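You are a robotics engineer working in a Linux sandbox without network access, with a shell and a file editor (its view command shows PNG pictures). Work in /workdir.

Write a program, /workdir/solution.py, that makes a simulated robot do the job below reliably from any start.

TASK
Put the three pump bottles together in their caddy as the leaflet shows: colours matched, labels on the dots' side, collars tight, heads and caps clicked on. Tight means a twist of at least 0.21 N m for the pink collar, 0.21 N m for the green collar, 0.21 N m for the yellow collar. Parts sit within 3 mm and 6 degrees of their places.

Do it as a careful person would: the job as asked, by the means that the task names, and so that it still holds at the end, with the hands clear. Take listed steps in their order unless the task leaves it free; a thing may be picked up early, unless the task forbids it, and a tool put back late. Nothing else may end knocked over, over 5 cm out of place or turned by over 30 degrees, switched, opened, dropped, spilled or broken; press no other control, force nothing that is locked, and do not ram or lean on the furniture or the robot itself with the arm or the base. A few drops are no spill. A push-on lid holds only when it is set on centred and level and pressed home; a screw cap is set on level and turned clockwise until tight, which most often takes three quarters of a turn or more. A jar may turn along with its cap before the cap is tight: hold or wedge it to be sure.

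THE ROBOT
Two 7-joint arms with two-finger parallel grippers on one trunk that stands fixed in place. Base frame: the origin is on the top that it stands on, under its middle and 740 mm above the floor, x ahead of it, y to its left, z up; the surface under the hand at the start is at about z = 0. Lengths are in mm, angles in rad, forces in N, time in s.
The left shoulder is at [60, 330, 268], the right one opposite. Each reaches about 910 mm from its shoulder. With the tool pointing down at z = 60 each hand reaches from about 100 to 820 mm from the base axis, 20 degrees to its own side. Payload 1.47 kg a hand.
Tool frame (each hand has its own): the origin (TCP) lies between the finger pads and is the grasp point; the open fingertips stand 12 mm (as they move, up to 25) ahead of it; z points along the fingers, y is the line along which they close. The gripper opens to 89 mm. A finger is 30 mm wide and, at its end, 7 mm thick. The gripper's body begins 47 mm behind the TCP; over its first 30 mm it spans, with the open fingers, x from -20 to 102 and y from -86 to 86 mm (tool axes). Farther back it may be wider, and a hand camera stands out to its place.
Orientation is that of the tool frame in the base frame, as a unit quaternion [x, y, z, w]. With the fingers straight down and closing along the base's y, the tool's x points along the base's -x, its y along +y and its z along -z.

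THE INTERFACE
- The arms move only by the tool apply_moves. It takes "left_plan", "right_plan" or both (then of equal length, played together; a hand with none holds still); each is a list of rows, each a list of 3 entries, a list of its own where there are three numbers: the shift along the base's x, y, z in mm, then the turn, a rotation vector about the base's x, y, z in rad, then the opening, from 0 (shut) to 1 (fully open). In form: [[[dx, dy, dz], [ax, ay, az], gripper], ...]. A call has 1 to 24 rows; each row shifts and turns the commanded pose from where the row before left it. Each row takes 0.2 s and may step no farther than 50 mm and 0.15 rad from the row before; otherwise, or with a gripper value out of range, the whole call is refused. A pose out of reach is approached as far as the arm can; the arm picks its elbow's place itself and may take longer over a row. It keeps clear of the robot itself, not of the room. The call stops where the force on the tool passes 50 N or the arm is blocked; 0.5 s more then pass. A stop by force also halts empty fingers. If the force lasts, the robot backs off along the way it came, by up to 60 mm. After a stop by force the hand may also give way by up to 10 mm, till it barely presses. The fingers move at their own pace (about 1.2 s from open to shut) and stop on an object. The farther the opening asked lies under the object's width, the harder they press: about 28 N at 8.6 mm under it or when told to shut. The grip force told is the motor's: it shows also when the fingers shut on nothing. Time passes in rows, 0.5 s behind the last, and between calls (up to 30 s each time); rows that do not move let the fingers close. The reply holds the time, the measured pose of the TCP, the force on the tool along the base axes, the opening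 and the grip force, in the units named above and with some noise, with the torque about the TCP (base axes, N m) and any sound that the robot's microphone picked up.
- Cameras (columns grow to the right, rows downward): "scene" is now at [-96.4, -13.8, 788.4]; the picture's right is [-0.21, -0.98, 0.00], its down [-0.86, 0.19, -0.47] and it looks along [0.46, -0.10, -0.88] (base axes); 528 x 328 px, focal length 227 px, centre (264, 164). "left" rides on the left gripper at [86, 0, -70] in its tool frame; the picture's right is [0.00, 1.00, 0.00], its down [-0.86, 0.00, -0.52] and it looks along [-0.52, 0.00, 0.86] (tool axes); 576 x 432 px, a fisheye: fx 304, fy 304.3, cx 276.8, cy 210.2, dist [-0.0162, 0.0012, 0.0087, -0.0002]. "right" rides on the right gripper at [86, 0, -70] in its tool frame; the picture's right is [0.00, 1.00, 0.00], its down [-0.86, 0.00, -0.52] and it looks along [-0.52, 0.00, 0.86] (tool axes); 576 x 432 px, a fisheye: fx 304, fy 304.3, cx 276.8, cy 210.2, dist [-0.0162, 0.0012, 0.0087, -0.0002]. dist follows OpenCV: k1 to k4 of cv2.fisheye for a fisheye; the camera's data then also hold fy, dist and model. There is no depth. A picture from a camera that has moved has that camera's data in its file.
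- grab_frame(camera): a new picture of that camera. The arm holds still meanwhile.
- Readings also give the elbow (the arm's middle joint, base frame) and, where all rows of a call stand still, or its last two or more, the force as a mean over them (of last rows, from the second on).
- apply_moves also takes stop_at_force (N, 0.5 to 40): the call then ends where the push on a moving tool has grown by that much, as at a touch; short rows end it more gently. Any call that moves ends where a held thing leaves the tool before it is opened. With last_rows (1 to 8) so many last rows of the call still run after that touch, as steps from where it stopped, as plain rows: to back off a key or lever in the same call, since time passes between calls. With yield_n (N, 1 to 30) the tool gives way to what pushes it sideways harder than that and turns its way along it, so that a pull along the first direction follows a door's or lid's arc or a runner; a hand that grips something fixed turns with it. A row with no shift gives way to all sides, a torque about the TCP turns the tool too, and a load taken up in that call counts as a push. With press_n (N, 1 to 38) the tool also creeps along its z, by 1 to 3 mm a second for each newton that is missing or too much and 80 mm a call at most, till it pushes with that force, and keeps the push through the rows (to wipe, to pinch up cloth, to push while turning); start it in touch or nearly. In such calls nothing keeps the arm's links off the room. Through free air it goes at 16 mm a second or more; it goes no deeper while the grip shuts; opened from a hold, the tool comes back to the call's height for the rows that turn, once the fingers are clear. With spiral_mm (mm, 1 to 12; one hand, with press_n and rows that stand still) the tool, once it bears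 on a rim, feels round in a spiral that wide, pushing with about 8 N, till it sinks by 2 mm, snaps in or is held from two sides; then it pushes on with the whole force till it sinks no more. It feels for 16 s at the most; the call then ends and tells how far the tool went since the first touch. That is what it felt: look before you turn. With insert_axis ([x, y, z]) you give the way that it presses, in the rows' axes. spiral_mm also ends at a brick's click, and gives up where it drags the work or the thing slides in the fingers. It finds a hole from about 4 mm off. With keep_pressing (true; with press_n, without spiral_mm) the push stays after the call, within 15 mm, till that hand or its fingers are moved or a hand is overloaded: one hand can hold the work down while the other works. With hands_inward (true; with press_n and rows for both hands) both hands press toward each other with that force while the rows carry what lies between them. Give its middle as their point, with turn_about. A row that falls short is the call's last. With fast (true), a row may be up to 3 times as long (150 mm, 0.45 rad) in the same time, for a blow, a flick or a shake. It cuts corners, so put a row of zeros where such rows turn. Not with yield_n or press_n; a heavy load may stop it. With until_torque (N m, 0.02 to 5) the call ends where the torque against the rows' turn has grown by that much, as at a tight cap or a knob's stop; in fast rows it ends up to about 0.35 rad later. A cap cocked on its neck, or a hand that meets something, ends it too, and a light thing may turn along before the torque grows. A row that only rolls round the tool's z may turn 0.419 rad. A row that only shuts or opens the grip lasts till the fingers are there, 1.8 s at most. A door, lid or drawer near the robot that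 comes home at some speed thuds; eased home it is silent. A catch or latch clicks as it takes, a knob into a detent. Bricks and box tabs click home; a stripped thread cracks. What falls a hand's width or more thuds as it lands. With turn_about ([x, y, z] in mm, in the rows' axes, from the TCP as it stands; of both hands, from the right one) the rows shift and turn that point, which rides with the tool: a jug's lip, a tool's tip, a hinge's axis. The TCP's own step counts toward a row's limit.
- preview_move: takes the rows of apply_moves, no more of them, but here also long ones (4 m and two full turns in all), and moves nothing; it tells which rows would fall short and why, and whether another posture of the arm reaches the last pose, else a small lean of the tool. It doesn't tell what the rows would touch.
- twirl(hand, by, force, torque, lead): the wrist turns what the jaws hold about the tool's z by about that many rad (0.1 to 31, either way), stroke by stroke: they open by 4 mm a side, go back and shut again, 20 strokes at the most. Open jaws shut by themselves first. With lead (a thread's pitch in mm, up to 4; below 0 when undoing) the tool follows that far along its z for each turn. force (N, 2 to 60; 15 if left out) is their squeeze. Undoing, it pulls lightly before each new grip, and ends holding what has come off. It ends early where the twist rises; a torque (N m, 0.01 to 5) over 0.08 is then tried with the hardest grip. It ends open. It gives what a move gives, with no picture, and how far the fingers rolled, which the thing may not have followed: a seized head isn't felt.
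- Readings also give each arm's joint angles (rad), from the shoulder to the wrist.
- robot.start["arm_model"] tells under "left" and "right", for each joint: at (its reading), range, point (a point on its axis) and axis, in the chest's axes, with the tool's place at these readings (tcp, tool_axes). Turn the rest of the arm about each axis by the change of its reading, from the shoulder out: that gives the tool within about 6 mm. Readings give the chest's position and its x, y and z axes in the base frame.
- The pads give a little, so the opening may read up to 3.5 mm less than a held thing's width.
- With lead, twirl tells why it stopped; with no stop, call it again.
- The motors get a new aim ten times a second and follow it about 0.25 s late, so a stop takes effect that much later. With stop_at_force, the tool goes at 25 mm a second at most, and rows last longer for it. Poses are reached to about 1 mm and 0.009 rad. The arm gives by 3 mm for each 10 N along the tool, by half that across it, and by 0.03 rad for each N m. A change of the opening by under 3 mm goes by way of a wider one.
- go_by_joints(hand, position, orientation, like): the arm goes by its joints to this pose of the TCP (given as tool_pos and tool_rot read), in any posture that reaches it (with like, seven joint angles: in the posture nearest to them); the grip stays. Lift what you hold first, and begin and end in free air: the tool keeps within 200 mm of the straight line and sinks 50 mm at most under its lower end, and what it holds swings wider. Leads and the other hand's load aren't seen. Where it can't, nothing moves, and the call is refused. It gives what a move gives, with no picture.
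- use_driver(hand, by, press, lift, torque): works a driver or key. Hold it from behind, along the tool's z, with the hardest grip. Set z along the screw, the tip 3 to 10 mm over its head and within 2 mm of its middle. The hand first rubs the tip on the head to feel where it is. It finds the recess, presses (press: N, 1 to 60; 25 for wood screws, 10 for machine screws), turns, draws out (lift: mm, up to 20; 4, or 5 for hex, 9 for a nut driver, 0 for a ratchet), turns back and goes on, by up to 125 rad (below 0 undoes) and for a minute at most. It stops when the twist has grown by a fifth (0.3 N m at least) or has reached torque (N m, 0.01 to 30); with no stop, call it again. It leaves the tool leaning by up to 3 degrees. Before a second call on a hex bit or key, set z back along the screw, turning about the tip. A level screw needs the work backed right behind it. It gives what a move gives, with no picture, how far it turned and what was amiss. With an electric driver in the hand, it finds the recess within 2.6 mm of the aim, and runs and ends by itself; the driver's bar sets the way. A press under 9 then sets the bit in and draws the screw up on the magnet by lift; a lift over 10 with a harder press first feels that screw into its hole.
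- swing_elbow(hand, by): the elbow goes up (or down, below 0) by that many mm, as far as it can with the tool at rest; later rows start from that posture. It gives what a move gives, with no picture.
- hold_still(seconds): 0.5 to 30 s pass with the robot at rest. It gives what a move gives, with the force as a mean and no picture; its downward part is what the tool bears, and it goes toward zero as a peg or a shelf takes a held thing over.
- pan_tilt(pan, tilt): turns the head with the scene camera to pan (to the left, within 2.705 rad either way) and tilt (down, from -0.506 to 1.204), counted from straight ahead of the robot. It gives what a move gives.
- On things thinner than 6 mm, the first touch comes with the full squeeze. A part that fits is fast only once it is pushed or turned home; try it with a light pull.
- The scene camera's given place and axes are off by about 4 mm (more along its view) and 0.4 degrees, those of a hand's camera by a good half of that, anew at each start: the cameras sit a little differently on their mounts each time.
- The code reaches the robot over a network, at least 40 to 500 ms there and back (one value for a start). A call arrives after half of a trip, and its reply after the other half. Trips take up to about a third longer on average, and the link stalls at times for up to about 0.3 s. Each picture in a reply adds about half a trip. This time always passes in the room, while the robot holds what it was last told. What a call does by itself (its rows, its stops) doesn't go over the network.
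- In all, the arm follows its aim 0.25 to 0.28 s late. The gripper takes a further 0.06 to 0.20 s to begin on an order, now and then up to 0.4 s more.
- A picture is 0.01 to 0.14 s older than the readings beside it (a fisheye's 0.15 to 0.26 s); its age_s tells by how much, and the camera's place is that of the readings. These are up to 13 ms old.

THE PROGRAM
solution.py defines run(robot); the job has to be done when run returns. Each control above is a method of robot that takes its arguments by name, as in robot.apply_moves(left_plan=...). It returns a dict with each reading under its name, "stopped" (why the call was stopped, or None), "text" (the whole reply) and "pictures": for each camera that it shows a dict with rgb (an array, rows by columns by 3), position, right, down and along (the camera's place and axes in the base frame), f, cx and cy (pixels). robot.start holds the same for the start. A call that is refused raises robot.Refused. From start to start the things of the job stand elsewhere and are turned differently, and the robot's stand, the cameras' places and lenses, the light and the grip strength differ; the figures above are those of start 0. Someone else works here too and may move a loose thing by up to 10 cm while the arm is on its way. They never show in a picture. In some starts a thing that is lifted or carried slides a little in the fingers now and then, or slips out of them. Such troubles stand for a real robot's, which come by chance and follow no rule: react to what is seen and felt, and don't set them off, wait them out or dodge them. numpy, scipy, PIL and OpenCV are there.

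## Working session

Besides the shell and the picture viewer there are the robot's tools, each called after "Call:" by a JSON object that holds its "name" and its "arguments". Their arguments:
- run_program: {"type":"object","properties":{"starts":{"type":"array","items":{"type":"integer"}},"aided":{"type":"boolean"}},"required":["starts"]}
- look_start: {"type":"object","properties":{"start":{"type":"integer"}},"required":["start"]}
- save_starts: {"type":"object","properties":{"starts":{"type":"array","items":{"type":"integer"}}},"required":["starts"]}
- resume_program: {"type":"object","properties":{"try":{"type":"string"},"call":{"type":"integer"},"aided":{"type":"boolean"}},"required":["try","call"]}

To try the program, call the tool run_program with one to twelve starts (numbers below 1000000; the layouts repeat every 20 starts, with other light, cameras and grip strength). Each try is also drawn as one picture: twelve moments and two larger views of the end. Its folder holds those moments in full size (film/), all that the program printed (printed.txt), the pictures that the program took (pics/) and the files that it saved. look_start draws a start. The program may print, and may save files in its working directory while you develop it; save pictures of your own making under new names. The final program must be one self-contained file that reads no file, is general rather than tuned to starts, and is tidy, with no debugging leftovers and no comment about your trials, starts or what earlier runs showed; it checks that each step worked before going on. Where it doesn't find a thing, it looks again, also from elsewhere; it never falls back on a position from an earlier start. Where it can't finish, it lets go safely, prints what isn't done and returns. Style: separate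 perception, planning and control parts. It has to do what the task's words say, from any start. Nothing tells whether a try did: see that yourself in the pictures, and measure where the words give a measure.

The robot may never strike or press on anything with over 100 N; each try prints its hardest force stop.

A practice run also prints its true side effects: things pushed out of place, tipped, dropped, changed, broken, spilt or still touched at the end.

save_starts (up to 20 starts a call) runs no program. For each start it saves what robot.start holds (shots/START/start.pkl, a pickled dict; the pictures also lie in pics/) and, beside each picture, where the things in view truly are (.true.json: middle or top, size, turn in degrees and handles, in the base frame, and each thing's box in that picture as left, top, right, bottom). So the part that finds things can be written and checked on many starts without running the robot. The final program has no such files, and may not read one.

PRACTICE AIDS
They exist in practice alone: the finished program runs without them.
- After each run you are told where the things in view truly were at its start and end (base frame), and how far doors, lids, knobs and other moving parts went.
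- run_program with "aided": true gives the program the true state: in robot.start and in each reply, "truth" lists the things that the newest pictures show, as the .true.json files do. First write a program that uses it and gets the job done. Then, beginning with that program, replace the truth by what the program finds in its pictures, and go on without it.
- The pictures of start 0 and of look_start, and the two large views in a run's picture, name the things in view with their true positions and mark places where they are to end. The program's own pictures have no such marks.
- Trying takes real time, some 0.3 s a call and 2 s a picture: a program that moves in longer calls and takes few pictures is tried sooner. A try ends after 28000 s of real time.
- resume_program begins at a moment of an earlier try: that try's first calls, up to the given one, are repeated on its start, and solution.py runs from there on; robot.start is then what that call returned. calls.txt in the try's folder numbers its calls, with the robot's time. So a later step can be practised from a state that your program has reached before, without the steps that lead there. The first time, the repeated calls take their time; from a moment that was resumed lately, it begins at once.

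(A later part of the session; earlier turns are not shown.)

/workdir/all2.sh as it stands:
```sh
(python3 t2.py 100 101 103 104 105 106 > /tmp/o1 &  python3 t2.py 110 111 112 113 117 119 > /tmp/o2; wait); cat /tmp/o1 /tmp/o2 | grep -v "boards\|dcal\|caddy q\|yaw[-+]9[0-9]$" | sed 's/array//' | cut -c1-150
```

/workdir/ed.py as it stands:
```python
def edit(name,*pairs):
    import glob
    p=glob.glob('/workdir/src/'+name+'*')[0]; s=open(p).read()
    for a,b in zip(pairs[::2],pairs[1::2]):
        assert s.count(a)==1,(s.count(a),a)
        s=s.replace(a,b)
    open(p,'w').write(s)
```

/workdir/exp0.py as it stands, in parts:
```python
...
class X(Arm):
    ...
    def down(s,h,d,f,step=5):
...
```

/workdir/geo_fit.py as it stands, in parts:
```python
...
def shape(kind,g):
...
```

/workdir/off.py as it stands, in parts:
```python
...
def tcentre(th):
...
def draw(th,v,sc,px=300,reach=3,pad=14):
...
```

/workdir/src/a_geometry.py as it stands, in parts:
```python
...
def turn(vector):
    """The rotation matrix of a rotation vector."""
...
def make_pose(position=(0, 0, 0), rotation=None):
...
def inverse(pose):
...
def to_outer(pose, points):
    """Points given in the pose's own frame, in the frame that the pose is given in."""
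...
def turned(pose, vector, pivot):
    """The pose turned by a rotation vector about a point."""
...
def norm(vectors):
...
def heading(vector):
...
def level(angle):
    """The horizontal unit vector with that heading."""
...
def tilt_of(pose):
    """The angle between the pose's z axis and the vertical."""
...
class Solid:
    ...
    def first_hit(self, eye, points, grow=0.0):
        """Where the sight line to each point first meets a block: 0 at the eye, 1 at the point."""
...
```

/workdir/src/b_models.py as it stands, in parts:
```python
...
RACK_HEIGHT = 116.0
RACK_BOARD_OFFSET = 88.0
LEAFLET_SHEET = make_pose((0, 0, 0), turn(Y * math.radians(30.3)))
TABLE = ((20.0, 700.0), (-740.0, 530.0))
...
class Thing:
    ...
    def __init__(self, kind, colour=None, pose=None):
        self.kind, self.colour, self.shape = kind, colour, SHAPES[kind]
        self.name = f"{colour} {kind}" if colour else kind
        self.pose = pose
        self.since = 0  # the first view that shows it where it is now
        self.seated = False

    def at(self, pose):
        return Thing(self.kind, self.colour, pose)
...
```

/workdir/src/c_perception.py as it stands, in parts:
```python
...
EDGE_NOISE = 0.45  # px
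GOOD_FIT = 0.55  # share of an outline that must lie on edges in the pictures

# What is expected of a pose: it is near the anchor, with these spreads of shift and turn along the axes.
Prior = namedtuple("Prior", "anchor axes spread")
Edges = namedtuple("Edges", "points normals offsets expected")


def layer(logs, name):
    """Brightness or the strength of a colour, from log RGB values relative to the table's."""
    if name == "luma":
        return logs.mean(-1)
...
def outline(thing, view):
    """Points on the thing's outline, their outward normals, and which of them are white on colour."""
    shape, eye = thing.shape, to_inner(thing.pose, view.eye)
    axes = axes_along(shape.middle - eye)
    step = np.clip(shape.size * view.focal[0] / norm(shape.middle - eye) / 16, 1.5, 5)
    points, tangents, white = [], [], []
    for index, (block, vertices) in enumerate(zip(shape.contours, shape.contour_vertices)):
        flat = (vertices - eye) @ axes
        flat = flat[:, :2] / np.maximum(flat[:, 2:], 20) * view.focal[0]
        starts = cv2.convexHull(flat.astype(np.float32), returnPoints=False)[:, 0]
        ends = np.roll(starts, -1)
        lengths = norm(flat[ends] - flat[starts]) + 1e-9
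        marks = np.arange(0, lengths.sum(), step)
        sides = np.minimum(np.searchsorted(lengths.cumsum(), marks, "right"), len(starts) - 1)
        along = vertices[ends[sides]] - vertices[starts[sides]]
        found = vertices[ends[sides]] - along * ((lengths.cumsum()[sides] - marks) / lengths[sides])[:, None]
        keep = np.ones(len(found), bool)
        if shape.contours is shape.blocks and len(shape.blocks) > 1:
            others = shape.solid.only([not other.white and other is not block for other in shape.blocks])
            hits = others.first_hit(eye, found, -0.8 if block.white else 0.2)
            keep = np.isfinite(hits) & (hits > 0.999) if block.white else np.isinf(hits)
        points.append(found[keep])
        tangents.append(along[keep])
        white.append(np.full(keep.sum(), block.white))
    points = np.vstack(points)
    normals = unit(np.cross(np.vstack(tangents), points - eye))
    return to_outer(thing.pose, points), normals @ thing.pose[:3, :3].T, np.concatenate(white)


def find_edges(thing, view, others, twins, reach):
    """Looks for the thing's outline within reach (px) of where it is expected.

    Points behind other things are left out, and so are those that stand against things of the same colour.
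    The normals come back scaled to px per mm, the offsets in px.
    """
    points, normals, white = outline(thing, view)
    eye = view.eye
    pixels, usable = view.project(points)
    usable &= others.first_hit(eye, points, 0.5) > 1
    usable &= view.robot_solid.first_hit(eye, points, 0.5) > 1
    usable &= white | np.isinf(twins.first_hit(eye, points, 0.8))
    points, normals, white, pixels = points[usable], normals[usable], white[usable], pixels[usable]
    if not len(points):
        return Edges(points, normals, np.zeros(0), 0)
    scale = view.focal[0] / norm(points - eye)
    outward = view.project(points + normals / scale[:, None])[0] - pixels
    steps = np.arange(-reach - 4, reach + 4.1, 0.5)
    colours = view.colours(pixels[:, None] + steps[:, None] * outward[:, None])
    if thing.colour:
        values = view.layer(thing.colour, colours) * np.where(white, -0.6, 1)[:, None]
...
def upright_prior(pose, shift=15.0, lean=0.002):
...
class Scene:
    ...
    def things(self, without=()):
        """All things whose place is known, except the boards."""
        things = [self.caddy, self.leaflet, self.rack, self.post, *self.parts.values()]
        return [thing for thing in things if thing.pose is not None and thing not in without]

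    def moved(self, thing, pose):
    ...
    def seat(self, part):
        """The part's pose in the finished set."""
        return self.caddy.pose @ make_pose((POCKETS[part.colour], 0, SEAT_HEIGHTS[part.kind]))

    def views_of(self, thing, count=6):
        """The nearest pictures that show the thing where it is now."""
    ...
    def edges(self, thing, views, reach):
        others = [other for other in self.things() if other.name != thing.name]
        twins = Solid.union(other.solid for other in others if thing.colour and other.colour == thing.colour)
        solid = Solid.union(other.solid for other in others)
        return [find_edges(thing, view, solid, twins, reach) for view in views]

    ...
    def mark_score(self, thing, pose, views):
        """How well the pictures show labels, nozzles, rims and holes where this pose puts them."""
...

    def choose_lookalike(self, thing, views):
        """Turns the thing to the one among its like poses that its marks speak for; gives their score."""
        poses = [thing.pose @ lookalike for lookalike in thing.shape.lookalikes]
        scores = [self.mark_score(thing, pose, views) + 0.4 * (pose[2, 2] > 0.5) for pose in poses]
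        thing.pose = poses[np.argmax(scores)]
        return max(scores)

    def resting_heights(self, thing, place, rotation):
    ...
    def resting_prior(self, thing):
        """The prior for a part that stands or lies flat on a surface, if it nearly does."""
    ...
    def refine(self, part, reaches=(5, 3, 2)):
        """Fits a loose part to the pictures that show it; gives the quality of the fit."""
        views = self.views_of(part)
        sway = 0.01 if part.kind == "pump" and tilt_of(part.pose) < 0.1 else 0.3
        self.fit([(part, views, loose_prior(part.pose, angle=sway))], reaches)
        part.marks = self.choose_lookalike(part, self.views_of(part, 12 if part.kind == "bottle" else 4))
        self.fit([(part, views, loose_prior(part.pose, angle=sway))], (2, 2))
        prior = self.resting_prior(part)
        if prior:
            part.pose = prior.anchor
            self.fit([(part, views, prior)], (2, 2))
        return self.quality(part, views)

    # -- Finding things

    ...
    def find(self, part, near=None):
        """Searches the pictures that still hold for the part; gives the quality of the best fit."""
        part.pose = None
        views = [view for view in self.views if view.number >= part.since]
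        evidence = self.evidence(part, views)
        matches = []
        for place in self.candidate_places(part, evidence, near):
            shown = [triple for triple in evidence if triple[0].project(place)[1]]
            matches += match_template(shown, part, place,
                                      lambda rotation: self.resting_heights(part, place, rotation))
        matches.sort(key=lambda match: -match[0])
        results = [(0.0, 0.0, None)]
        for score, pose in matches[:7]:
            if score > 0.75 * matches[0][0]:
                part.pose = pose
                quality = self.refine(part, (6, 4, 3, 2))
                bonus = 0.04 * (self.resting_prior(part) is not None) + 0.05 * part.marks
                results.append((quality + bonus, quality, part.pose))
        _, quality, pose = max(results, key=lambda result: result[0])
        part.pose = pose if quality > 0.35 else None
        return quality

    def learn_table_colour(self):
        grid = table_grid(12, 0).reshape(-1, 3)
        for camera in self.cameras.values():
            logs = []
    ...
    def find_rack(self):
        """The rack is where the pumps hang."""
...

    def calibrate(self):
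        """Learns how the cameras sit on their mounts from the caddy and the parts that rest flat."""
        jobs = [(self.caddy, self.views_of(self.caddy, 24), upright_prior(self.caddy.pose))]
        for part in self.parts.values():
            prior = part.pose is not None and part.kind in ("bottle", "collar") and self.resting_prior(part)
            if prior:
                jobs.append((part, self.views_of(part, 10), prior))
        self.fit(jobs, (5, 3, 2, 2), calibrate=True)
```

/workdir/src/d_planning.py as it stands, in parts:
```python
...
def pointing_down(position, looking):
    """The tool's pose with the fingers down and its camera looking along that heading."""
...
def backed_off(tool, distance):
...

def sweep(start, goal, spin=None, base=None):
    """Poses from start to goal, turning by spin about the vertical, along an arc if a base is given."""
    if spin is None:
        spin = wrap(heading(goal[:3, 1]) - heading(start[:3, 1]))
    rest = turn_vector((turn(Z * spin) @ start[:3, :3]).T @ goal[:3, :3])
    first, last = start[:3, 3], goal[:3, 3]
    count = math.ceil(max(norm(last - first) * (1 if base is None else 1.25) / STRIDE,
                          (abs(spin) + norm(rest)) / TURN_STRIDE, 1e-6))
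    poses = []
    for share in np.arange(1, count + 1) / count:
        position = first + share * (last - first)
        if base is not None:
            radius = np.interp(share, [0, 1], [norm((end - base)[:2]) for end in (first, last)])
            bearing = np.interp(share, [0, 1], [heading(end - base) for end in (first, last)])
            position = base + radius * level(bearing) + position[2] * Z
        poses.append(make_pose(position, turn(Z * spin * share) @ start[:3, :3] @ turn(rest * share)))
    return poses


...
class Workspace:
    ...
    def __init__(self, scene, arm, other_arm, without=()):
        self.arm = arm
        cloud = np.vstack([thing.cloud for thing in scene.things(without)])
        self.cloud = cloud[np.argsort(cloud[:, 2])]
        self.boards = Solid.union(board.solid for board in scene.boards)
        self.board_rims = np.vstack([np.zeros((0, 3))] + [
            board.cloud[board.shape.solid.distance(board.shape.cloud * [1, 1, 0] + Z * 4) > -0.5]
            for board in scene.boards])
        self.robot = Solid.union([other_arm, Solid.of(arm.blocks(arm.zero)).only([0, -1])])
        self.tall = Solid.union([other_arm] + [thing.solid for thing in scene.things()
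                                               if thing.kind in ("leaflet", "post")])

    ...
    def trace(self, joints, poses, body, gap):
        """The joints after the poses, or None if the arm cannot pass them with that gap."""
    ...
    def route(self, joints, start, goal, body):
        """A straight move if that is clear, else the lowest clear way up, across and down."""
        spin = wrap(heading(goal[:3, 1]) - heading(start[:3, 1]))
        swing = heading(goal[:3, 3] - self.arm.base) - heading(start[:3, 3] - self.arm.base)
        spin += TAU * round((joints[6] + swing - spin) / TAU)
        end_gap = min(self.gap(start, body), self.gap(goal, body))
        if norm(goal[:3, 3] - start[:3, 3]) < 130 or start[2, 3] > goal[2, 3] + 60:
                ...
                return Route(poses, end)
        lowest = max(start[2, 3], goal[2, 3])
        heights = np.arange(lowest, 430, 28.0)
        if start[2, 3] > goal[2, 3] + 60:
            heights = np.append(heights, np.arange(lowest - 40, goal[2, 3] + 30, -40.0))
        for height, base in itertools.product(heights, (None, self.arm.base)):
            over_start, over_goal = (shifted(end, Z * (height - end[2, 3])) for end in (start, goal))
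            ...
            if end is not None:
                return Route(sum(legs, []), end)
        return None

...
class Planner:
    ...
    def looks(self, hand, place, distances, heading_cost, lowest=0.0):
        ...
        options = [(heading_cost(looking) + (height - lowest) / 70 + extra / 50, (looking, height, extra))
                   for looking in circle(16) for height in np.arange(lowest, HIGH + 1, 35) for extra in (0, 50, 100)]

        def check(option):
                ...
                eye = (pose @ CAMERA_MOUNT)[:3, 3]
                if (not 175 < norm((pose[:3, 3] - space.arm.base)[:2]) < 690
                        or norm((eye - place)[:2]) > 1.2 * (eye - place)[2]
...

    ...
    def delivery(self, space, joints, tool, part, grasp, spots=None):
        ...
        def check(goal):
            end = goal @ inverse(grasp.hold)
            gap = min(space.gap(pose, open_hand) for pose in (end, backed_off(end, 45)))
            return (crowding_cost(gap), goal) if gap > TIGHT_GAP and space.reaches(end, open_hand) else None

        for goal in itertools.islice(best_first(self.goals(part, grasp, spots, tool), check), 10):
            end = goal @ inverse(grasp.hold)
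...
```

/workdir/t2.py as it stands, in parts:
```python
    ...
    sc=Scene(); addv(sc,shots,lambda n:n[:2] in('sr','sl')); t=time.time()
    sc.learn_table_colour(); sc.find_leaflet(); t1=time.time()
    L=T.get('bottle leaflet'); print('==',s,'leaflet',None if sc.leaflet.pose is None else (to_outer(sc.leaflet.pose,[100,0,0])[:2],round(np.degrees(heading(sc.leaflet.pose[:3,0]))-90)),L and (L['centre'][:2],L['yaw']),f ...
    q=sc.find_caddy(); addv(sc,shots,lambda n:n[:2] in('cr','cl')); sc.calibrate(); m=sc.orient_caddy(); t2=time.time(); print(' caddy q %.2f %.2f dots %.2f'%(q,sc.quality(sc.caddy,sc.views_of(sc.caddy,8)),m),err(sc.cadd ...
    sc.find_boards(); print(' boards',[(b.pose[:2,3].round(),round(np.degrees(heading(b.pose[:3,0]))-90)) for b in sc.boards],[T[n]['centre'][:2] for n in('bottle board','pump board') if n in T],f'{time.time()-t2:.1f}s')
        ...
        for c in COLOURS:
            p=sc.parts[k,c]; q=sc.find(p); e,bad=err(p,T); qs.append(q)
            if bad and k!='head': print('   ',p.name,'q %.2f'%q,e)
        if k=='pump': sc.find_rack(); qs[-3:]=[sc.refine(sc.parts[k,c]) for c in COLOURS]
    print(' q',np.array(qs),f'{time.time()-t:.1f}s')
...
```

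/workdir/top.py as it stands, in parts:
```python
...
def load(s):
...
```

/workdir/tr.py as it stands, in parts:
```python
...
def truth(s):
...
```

```bash
cd /workdir && python3 - <<'E'
from ed import edit
edit('b_','RACK_BOARD_OFFSET = 88.0\n','',
'''        self.seated = False
''','''        self.seated = False
        self.last_place = None  # where to look for it if its pose is not known
''')
edit('c_',
'''    """Points on the thing's outline, their outward normals, and which of them are white on colour."""''',
'''    """Points on the thing's outline, their outward normals, which are white, and which have it behind them."""''',
'    points, tangents, white = [], [], []\n','    points, tangents, white, backed = [], [], [], []\n',
'''        keep = np.ones(len(found), bool)
''','''        hits = np.full(len(found), np.inf)
''',
'''            keep = np.isfinite(hits) & (hits > 0.999) if block.white else np.isinf(hits)
''','''        keep = hits > 0.999 if block.white else np.isinf(hits)
''',
'''        white.append(np.full(keep.sum(), block.white))
''','''        white.append(np.full(keep.sum(), block.white))
        backed.append(np.isfinite(hits[keep]))
''',
'''normals @ thing.pose[:3, :3].T, np.concatenate(white)''','''normals @ thing.pose[:3, :3].T, np.concatenate(white), np.concatenate(backed)''',
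'''    Points behind other things are left out, and so are those that stand against things of the same colour.
''','''    Points behind other things are left out. White points count only against the thing's own colour,
    coloured ones only against anything else.
''',
'points, normals, white = outline(thing, view)','points, normals, white, backed = outline(thing, view)',
'''    usable &= white | np.isinf(twins.first_hit(eye, points, 0.8))
''','''    if white.any():
        backed |= np.isfinite(twins.first_hit(eye, points, -0.8))
    usable &= np.where(white, backed, np.isinf(twins.first_hit(eye, points, 0.8)))
''',
'''        return [thing for thing in things if thing.pose is not None and thing not in without]
''','''        names = [thing.name for thing in without]
        return [thing for thing in things if thing.pose is not None and thing.name not in names]
''',
'''        others = [other for other in self.things() if other.name != thing.name]
''','''        others = self.things([thing])
''',
'''        """The part's pose in the finished set."""
        return self.caddy.pose @ make_pose((POCKETS[part.colour], 0, SEAT_HEIGHTS[part.kind]))
''','''        """The part's pose in the finished set, centred on what it goes onto."""
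        seat = self.caddy.pose @ make_pose((POCKETS[part.colour], 0, SEAT_HEIGHTS[part.kind]))
        base = self.parts["pump" if part.kind == "head" else "bottle", part.colour]
        if base.seated and base is not part:
            seat[:2, 3] = base.pose[:2, 3]
        return seat

    def loose_parts(self):
        return [part for part in self.parts.values() if part.pose is not None and not part.seated]
''',
'''        """Turns the thing to the one among its like poses that its marks speak for; gives their score."""
        poses = [thing.pose @ lookalike for lookalike in thing.shape.lookalikes]
        scores = [self.mark_score(thing, pose, views) + 0.4 * (pose[2, 2] > 0.5) for pose in poses]
        thing.pose = poses[np.argmax(scores)]
        return max(scores)
''','''        """Turns the thing to the one among its like poses that its marks speak for.

        Gives their score, and its lead over the best pose that is turned clearly otherwise.
        """
        poses = [thing.pose @ lookalike for lookalike in thing.shape.lookalikes]
        scores = [self.mark_score(thing, pose, views) + 0.4 * (pose[2, 2] > 0.5) for pose in poses]
        thing.pose = poses[np.argmax(scores)]
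        rivals = [score for score, pose in zip(scores, poses) if np.trace(pose[:3, :3].T @ thing.pose[:3, :3]) < 2.2]
        return max(scores), max(scores) - max(rivals, default=-1.0)
''',
'''    def choose_lookalike(self, thing, views):''','''    def choose_lookalike(self, thing):''',
'''        poses = [thing.pose @ lookalike for lookalike in thing.shape.lookalikes]
''','''        views = self.views_of(thing, 12 if thing.kind == "bottle" else 4)
        poses = [thing.pose @ lookalike for lookalike in thing.shape.lookalikes]
''',
'''        """Fits a loose part to the pictures that show it; gives the quality of the fit."""''','''        """Fits a loose part to the pictures that show it."""''',
'''        part.marks = self.choose_lookalike(part, self.views_of(part, 12 if part.kind == "bottle" else 4))
''','''        marks, lead = self.choose_lookalike(part)
''',
'''            self.fit([(part, views, prior)], (2, 2))
        return self.quality(part, views)
''','''            self.fit([(part, views, prior)], (2, 2))
        quality = self.quality(part, views)
        return Fit(quality + 0.04 * (prior is not None) + 0.05 * marks, quality, lead, part.pose)
''',
'''Edges = namedtuple("Edges", "points normals offsets expected")
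''','''Edges = namedtuple("Edges", "points normals offsets expected")
# quality is the share of an outline that lies on edges, lead tells how surely the part's sides are told
# apart, and merit ranks rival fits.
Fit = namedtuple("Fit", "merit quality lead pose")
NO_FIT = Fit(0.0, 0.0, 0.0, None)
''',
'''GOOD_FIT = 0.55  # share of an outline that must lie on edges in the pictures
''','''FAIR_FIT, GOOD_FIT = 0.38, 0.52  # shares of an outline that lie on edges in the pictures
''',
'''        """Searches the pictures that still hold for the part; gives the quality of the best fit."""
        part.pose = None
''','''        """Searches the pictures that still hold for the part, and gives the best fit."""
        fits = [NO_FIT if part.pose is None else self.refine(part)]
''',
'''        results = [(0.0, 0.0, None)]
        for score, pose in matches[:7]:
            if score > 0.75 * matches[0][0]:
                part.pose = pose
                quality = self.refine(part, (6, 4, 3, 2))
                bonus = 0.04 * (self.resting_prior(part) is not None) + 0.05 * part.marks
                results.append((quality + bonus, quality, part.pose))
        _, quality, pose = max(results, key=lambda result: result[0])
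        part.pose = pose if quality > 0.35 else None
        return quality
''','''        for score, pose in matches[:7]:
            if score > 0.75 * matches[0][0]:
                part.pose = pose
                fits.append(self.refine(part, (6, 4, 3, 2)))
        fits.sort(key=lambda fit: -fit.merit)
        for fit in fits[:2]:
            if fit.pose is not None and fits[0].quality < 0.7:
                part.pose = fit.pose
                fits.append(self.refine(part, (9, 7, 5, 4, 3, 2)))
        best = max(fits, key=lambda fit: fit.merit)
        part.pose = best.pose if best.quality > FAIR_FIT else None
        return best
''',
'''    def calibrate(self):''','''    def find_parts(self):
        """Finds the loose parts, the big ones first so that they are not mistaken for the small."""
        for kind in ("bottle", "pump", "cap", "collar", "head"):
            for colour in COLOURS:
                part = self.parts[kind, colour]
                if not part.seated:
                    self.find(part, part.last_place)
            if kind == "pump" and self.rack.pose is None:
                self.find_rack()

    def calibrate(self):''',
'''        self.fit(jobs, (5, 3, 2, 2), calibrate=True)
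''','''        self.fit(jobs, (5, 3, 2, 2), calibrate=True)

    # -- Keeping up with changes

    def still_there(self, part, first):
        """Whether the pictures from that number on show the part where it is believed to be.

        None if they show too little of that place.
        """
        trial = part.at(part.pose)
        trial.since = first
        if sum(edges.expected for edges in self.edges(trial, self.views_of(trial), 2)) < 25:
            return None
        return self.refine(trial, (7, 5, 3, 2)).quality > FAIR_FIT and norm(trial.middle - part.middle) < 4

    def update(self, part, first):
        """Fits the part anew, forgetting the pictures before that number if it has moved since."""
        if part.pose is not None:
            part.last_place = part.middle
            if self.still_there(part, first) is False:
                part.since = max(part.since, first)
        return self.find(part, part.last_place)

    def update_neighbours(self, part, place, first):
        """Looks in the newest pictures for other parts near a place that are not where they were."""
        for other in self.loose_parts():
            if other is not part and norm((other.middle - place)[:2]) < 260 and self.still_there(other, first) is False:
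                trial = other.at(None)
                trial.since = first
                if self.find(trial, other.middle).quality > GOOD_FIT and norm(trial.middle - other.middle) < 130:
                    other.pose, other.since = trial.pose, first

    def follow(self, thing, riders, views):
        """Fits something in the set to new pictures and shifts what sits on it along; gives the quality."""
        trial = thing.at(thing.pose)
        for reaches in ((5, 3, 2), (14, 10, 7, 5, 3, 2)):
            self.fit([(trial, views, upright_prior(thing.pose, 15.0 if thing is self.caddy else 1.5))], reaches)
            quality = self.quality(trial, views)
            if quality > FAIR_FIT:
                change = trial.pose @ inverse(thing.pose)
                for each in [thing] + riders:
                    each.pose = change @ each.pose
                break
        return quality

    def follow_set(self, colour, views):
        """Fits the caddy, then the bottle and the pump of that colour; tells whether the caddy was there."""
        seated = [part for part in self.parts.values() if part.seated]
        if self.follow(self.caddy, seated, views) <= FAIR_FIT:
            return False
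        stack = [part for part in seated if part.colour == colour]
        for index, part in enumerate(stack[:2]):
            if part.kind == "bottle" or len(stack) == 3:
                self.follow(part, stack[index + 1:] if index == 0 else [], views)
        return True

    def fit_hold(self, part, tool, hold, view):
        """How the part sits between the fingers: its pose in the tool frame, and whether it has slid."""
        anchor = tool @ hold
        along = anchor[:3, 2] if abs(hold[1, 2]) < 0.5 else tool[:3, 2]
        axes = np.column_stack([np.cross(tool[:3, 1], along), tool[:3, 1], along])
        spin = 0.15 if part.kind == "head" else 0.005
        fits = []
        for across, lengthwise, swing, reaches in ((0.8, 0.25, 0.01, (5, 3, 2)), (6, 6, 0.2, (20, 14, 9, 6, 4, 3, 2))):
            trial = part.at(anchor)
            self.fit([(trial, [view], Prior(anchor, axes, [across, 0.3, lengthwise, 0.006, swing, spin]))], reaches)
            fits.append((self.quality(trial, [view]), trial))
        (firm_quality, firm), (free_quality, free) = fits
        slid = free_quality > firm_quality + 0.15 or norm(firm.middle - part.at(anchor).middle) > 1.8
        return inverse(tool) @ (free if slid else firm).pose, slid
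''')
edit('d_','for extra in (0, 50, 100)]','for extra in (0, 50, 100, 150)]',
'not 175 < norm((pose[:3, 3] - space.arm.base)[:2]) < 690','not 180 < norm((pose[:3, 3] - space.arm.base)[:2]) < 690',
'''        cloud = np.vstack([thing.cloud for thing in scene.things(without)])
''','''        self.floor = 85.0 if all(scene.parts["bottle", colour].seated for colour in COLOURS) else 125.0
        cloud = np.vstack([thing.cloud for thing in scene.things(without)])
''',
'''        """A straight move if that is clear, else the lowest clear way up, across and down."""''',
'''        """A straight move if that is clear, else the lowest clear way up, across and down.

        The way across stays higher than any loose part, wherever that may have been put meanwhile.
        """''',
'''        lowest = max(start[2, 3], goal[2, 3])
        heights = np.arange(lowest, 430, 28.0)
        if start[2, 3] > goal[2, 3] + 60:
            heights = np.append(heights, np.arange(lowest - 40, goal[2, 3] + 30, -40.0))
''','''        safe = self.floor - min((body.probes @ end[2, :3]).min() for end in (start, goal))
        lowest = max(start[2, 3], goal[2, 3], safe)
        heights = np.append(np.arange(lowest, 430, 28.0), np.arange(lowest - 40, max(goal[2, 3] + 30, safe), -40.0))
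''',
'''                return Route(sum(legs, []), end)
''','''                return Route([pose for leg in legs for pose in leg + leg[-1:]], end)
''',
'''            gap = min(space.gap(pose, open_hand) for pose in (end, backed_off(end, 45)))
''','''            gap = min(space.gap(pose, open_hand) for pose in (end, backed_off(end, 45)))
            if tilt_of(goal) > 0.9 and space.gap(righting_pose(part.at(goal)), open_hand) < 8:
                return None
''',
'''def sweep(start, goal''','''def righting_pose(part):
    """About where the hand has to be to take a lying part in order to stand it up."""
    top = heading(part.pose[:3, 2])
    place = to_outer(part.pose, Z * GRIPS[part.kind].height) + Z * 25
    return turned(pointing_down(place, top), level(top + math.pi / 2) * 0.8, place)


def sweep(start, goal''')
E
sed -i 's/q=sc.find(p);/q=sc.find(p).quality;/; s/sc.refine(sc.parts\[k,c\])/sc.refine(sc.parts[k,c]).quality/' t2.py
sed -i 's/sc.learn_table_colour(); sc.find_leaflet(); t1=time.time()/sc.learn_table_colour(); q=sc.find_caddy(); sc.calibrate(); sc.find_leaflet(); t1=time.time()/; s/    q=sc.find_caddy(); addv/    addv/' t2.py
sh all2.sh
```

```text
== 100 leaflet (([ 620.08, -128.72]), -87) ([619.0, -129.0], -87.0) 3.1s
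    pink cap q 0.83 [ 1.98 -1.2  -0.09] tilt 0+0 yaw+0
 q [0.68 0.84 0.74 0.57 0.62 0.57 0.83 0.86 0.88 0.83 0.81 0.81 0.75 0.78 0.85] 15.7s
    green head q 0.79 [ 1.63  0.05 -1.73] tilt 0+7 yaw+4 ['sr4', 'sr6']
== 101 leaflet (([618.84,  14.77]), -88) None 2.6s
    yellow cap q 0.94 [ 1.64 -1.72  0.99] tilt 90-0 yaw+0
    yellow collar q 0.76 [ 1.29 -0.46 -0.12] tilt 0+6 yaw+0
 q [0.79 0.77 0.74 0.52 0.57 0.52 0.87 0.88 0.94 0.72 0.77 0.76 0.64 0.8  0.66] 14.7s
== 103 leaflet (([ 567.1 , -135.09]), -92) ([566.0, -137.0], -92.0) 2.5s
 q [0.74 0.6  0.73 0.52 0.61 0.56 0.8  0.86 0.7  0.68 0.79 0.87 0.7  0.69 0.78] 14.7s
    green head q 0.69 [0.34 1.12 0.07] tilt 90-0 yaw+0 ['sr4', 'sr6']
== 104 leaflet (([614.14,  -5.92]), -89) ([613.0, -7.0], -89.0) 2.5s
 q [0.74 0.67 0.83 0.58 0.56 0.57 0.79 0.88 0.83 0.69 0.79 0.86 0.74 0.78 0.75] 14.2s
    green head q 0.78 [ 0.92  0.08 -0.86] tilt 0+7 yaw+5 ['cr1', 'cl1']
== 105 leaflet (([514.08, -30.39]), -92) None 3.0s
    pink cap q 0.89 [ 0.47  0.15 -2.69] tilt 0+1 yaw+0
    yellow collar q 0.65 [-0.45  0.59 -2.72] tilt 0+4 yaw+0
 q [0.72 0.85 0.78 0.55 0.55 0.55 0.89 0.8  0.72 0.71 0.82 0.65 0.77 0.83 0.85] 16.3s
    yellow head q 0.88 [ 0.09 -0.2   0.09] tilt 90-0 yaw+0 ['cl2', 'cl1']
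== 106 leaflet (([621.37,   7.98]), -88) ([620.0, 6.0], -88.0) 2.9s
 q [0.71 0.76 0.8  0.5  0.61 0.51 0.81 0.83 0.88 0.75 0.85 0.8  0.74 0.7  0.84] 16.2s
    green head q 0.77 [ 0.35 -0.22  0.17] tilt 90-7 yaw+0 ['green pump head1', 'green pump head0']
== 110 leaflet (([ 561.36, -149.39]), -90) ([560.0, -150.0], -90.0) 3.2s
    pink pump q 0.46 [0.6  1.21 2.28] tilt 0+0 yaw+0
    pink cap q 0.83 [ 0.75 -0.75 -2.63] tilt 0+1 yaw+0
    pink collar q 0.73 [0.89 2.43 1.72] tilt 0+8 yaw+0
    green collar q 0.83 [ 0.52  0.68 -1.05] tilt 0+7 yaw+0
 q [0.67 0.72 0.72 0.49 0.63 0.48 0.83 0.77 0.8  0.73 0.83 0.76 0.87 0.79 0.84] 14.9s
    pink head q 0.85 [ 1.42 -1.42 -0.5 ] tilt 0+0 yaw+17 ['cr0', 'cr2']
    green head q 0.79 [0.37 1.25 0.17] tilt 0+12 yaw+0 ['cr0', 'cr2']
    yellow head q 0.84 [ 0.53 -1.1  -0.28] tilt 90+0 yaw+0 ['cr0', 'cr1']
== 111 leaflet (([ 576.26, -163.65]), -88) ([576.0, -162.0], -88.0) 2.7s
    green cap q 0.81 [-1.31 -0.42 -2.67] tilt 0+0 yaw+0
    pink collar q 0.73 [-0.07  0.06 -0.19] tilt 0+9 yaw+0
 q [0.74 0.74 0.83 0.57 0.6  0.47 0.84 0.81 0.78 0.73 0.73 0.79 0.74 0.79 0.77] 14.0s
== 112 leaflet (([621.07,  -0.68]), -88) ([622.0, 0.0], -88.0) 2.7s
    yellow bottle q 0.40 [-7.42  4.32 -1.8 ] tilt 49+0 yaw+0
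 q [0.7  0.79 0.4  0.54 0.57 0.55 0.86 0.88 0.9  0.69 0.81 0.79 0.74 0.76 0.76] 14.3s
== 113 leaflet (([574.51, -81.06]), -88) None 2.6s
    green collar q 0.73 [-0.35  1.5   2.31] tilt 21-0 yaw+0
 q [0.78 0.7  0.77 0.48 0.57 0.62 0.83 0.89 0.84 0.65 0.73 0.87 0.72 0.71 0.79] 14.1s
== 117 leaflet (([574.04, -62.23]), -88) ([573.0, -65.0], -87.0) 2.9s
    green collar q 0.80 [0.87 0.41 0.37] tilt 0+7 yaw+0
 q [0.81 0.71 0.69 0.6  0.59 0.59 0.76 0.79 0.9  0.76 0.8  0.76 0.72 0.78 0.73] 16.5s
== 119 leaflet (([ 611.26, -185.65]), -90) ([612.0, -185.0], -89.0) 2.9s
    pink cap q 0.89 [-1.8  -1.54 -0.15] tilt 0+0 yaw+0
 q [0.8  0.7  0.69 0.52 0.61 0.38 0.89 0.85 0.76 0.76 0.88 0.81 0.8  0.79 0.82] 15.3s
```

```bash
cd /workdir && python3 - <<'E'
from ed import edit
edit('c_',
'''    def resting_prior(self, thing):
        """The prior for a part that stands or lies flat on a surface, if it nearly does."""''',
'''    def resting_prior(self, thing, lean=0.27, gap=4.5):
        """The prior for a part that stands or lies flat on a surface, if it does within that lean and gap."""''',
'if norm(correction) > max(0.05, 1.8 / shape.size):','if norm(correction) > lean:',
'if abs(drop) > 2.5:','if abs(drop) > gap:',
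'''        prior = self.resting_prior(part)
        if prior:
            part.pose = prior.anchor
            self.fit([(part, views, prior)], (2, 2))
        quality = self.quality(part, views)
        return Fit(quality + 0.04 * (prior is not None) + 0.05 * marks, quality, lead, part.pose)
''','''        quality, prior = self.quality(part, views), self.resting_prior(part)
        fits = [Fit(quality + 0.05 * marks, quality, lead, part.pose)]
        if prior:
            part.pose = prior.anchor
            self.fit([(part, views, prior)], (3, 2, 2))
            quality = self.quality(part, views)
            fits.append(Fit(quality + 0.05 * marks + 0.08, quality, lead, part.pose))
        best = max(fits, key=lambda fit: fit.merit)
        part.pose = best.pose
        return best
''','and self.resting_prior(part)\n','and self.resting_prior(part, 0.02, 1.0)\n')
E
cat > t5.py <<'E'
from top import *
sc=load(112); p=sc.parts['bottle','yellow']; print(p.pose.round(2))
vs=sc.views_of(p,6); ims=[draw(p,v,sc) for v in vs]
p0=p.pose
for roll in (-.6,-.3,0,.3,.6,.8):
    p.pose=p0@make_pose(rotation=turn(Z*roll)); f=sc.refine(p,(9,7,5,4,3,2)); print(roll,f.quality,tcentre(p),np.degrees(tilt_of(p.pose)))
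    if roll==.3: ims+=[draw(p,v,sc) for v in vs]
cv2.imwrite('v/a.png',np.vstack([np.hstack(ims[:6]),np.hstack(ims[6:])]))
T=pickle.load(open(f'runs/010_start112/truth.pkl','rb')); print(T['yellow bottle'])
E
python3 t5.py
```

```text
[[ -0.38   0.91  -0.14 425.  ]
 [ -0.57  -0.35  -0.74 167.66]
 [ -0.73  -0.21   0.66  14.47]
 [  0.     0.     0.     1.  ]]
-0.6 0.6982554456200996 [423.69 123.91  51.81] 49.082229634014666
-0.3 0.69556229381135 [423.83 123.76  51.92] 49.256978842063425
0 0.39548103740263707 [417.65 128.34  49.32] 49.18510402557069
0.3 0.3999074768420782 [417.6  128.35  49.28] 49.15208400003593
0.6 0.39990202629933086 [417.59 128.34  49.28] 49.10789372512793
0.8 0.2330104372108241 [421.46 124.5   54.7 ] 41.680893437839686
{'name': 'yellow bottle', 'centre': [425.0, 124.0, 51.0], 'size': [46.0, 46.0, 106.0], 'yaw': 56.0, 'tilt': 49, 'foot_top_z': [-1.0, 104.0]}
```

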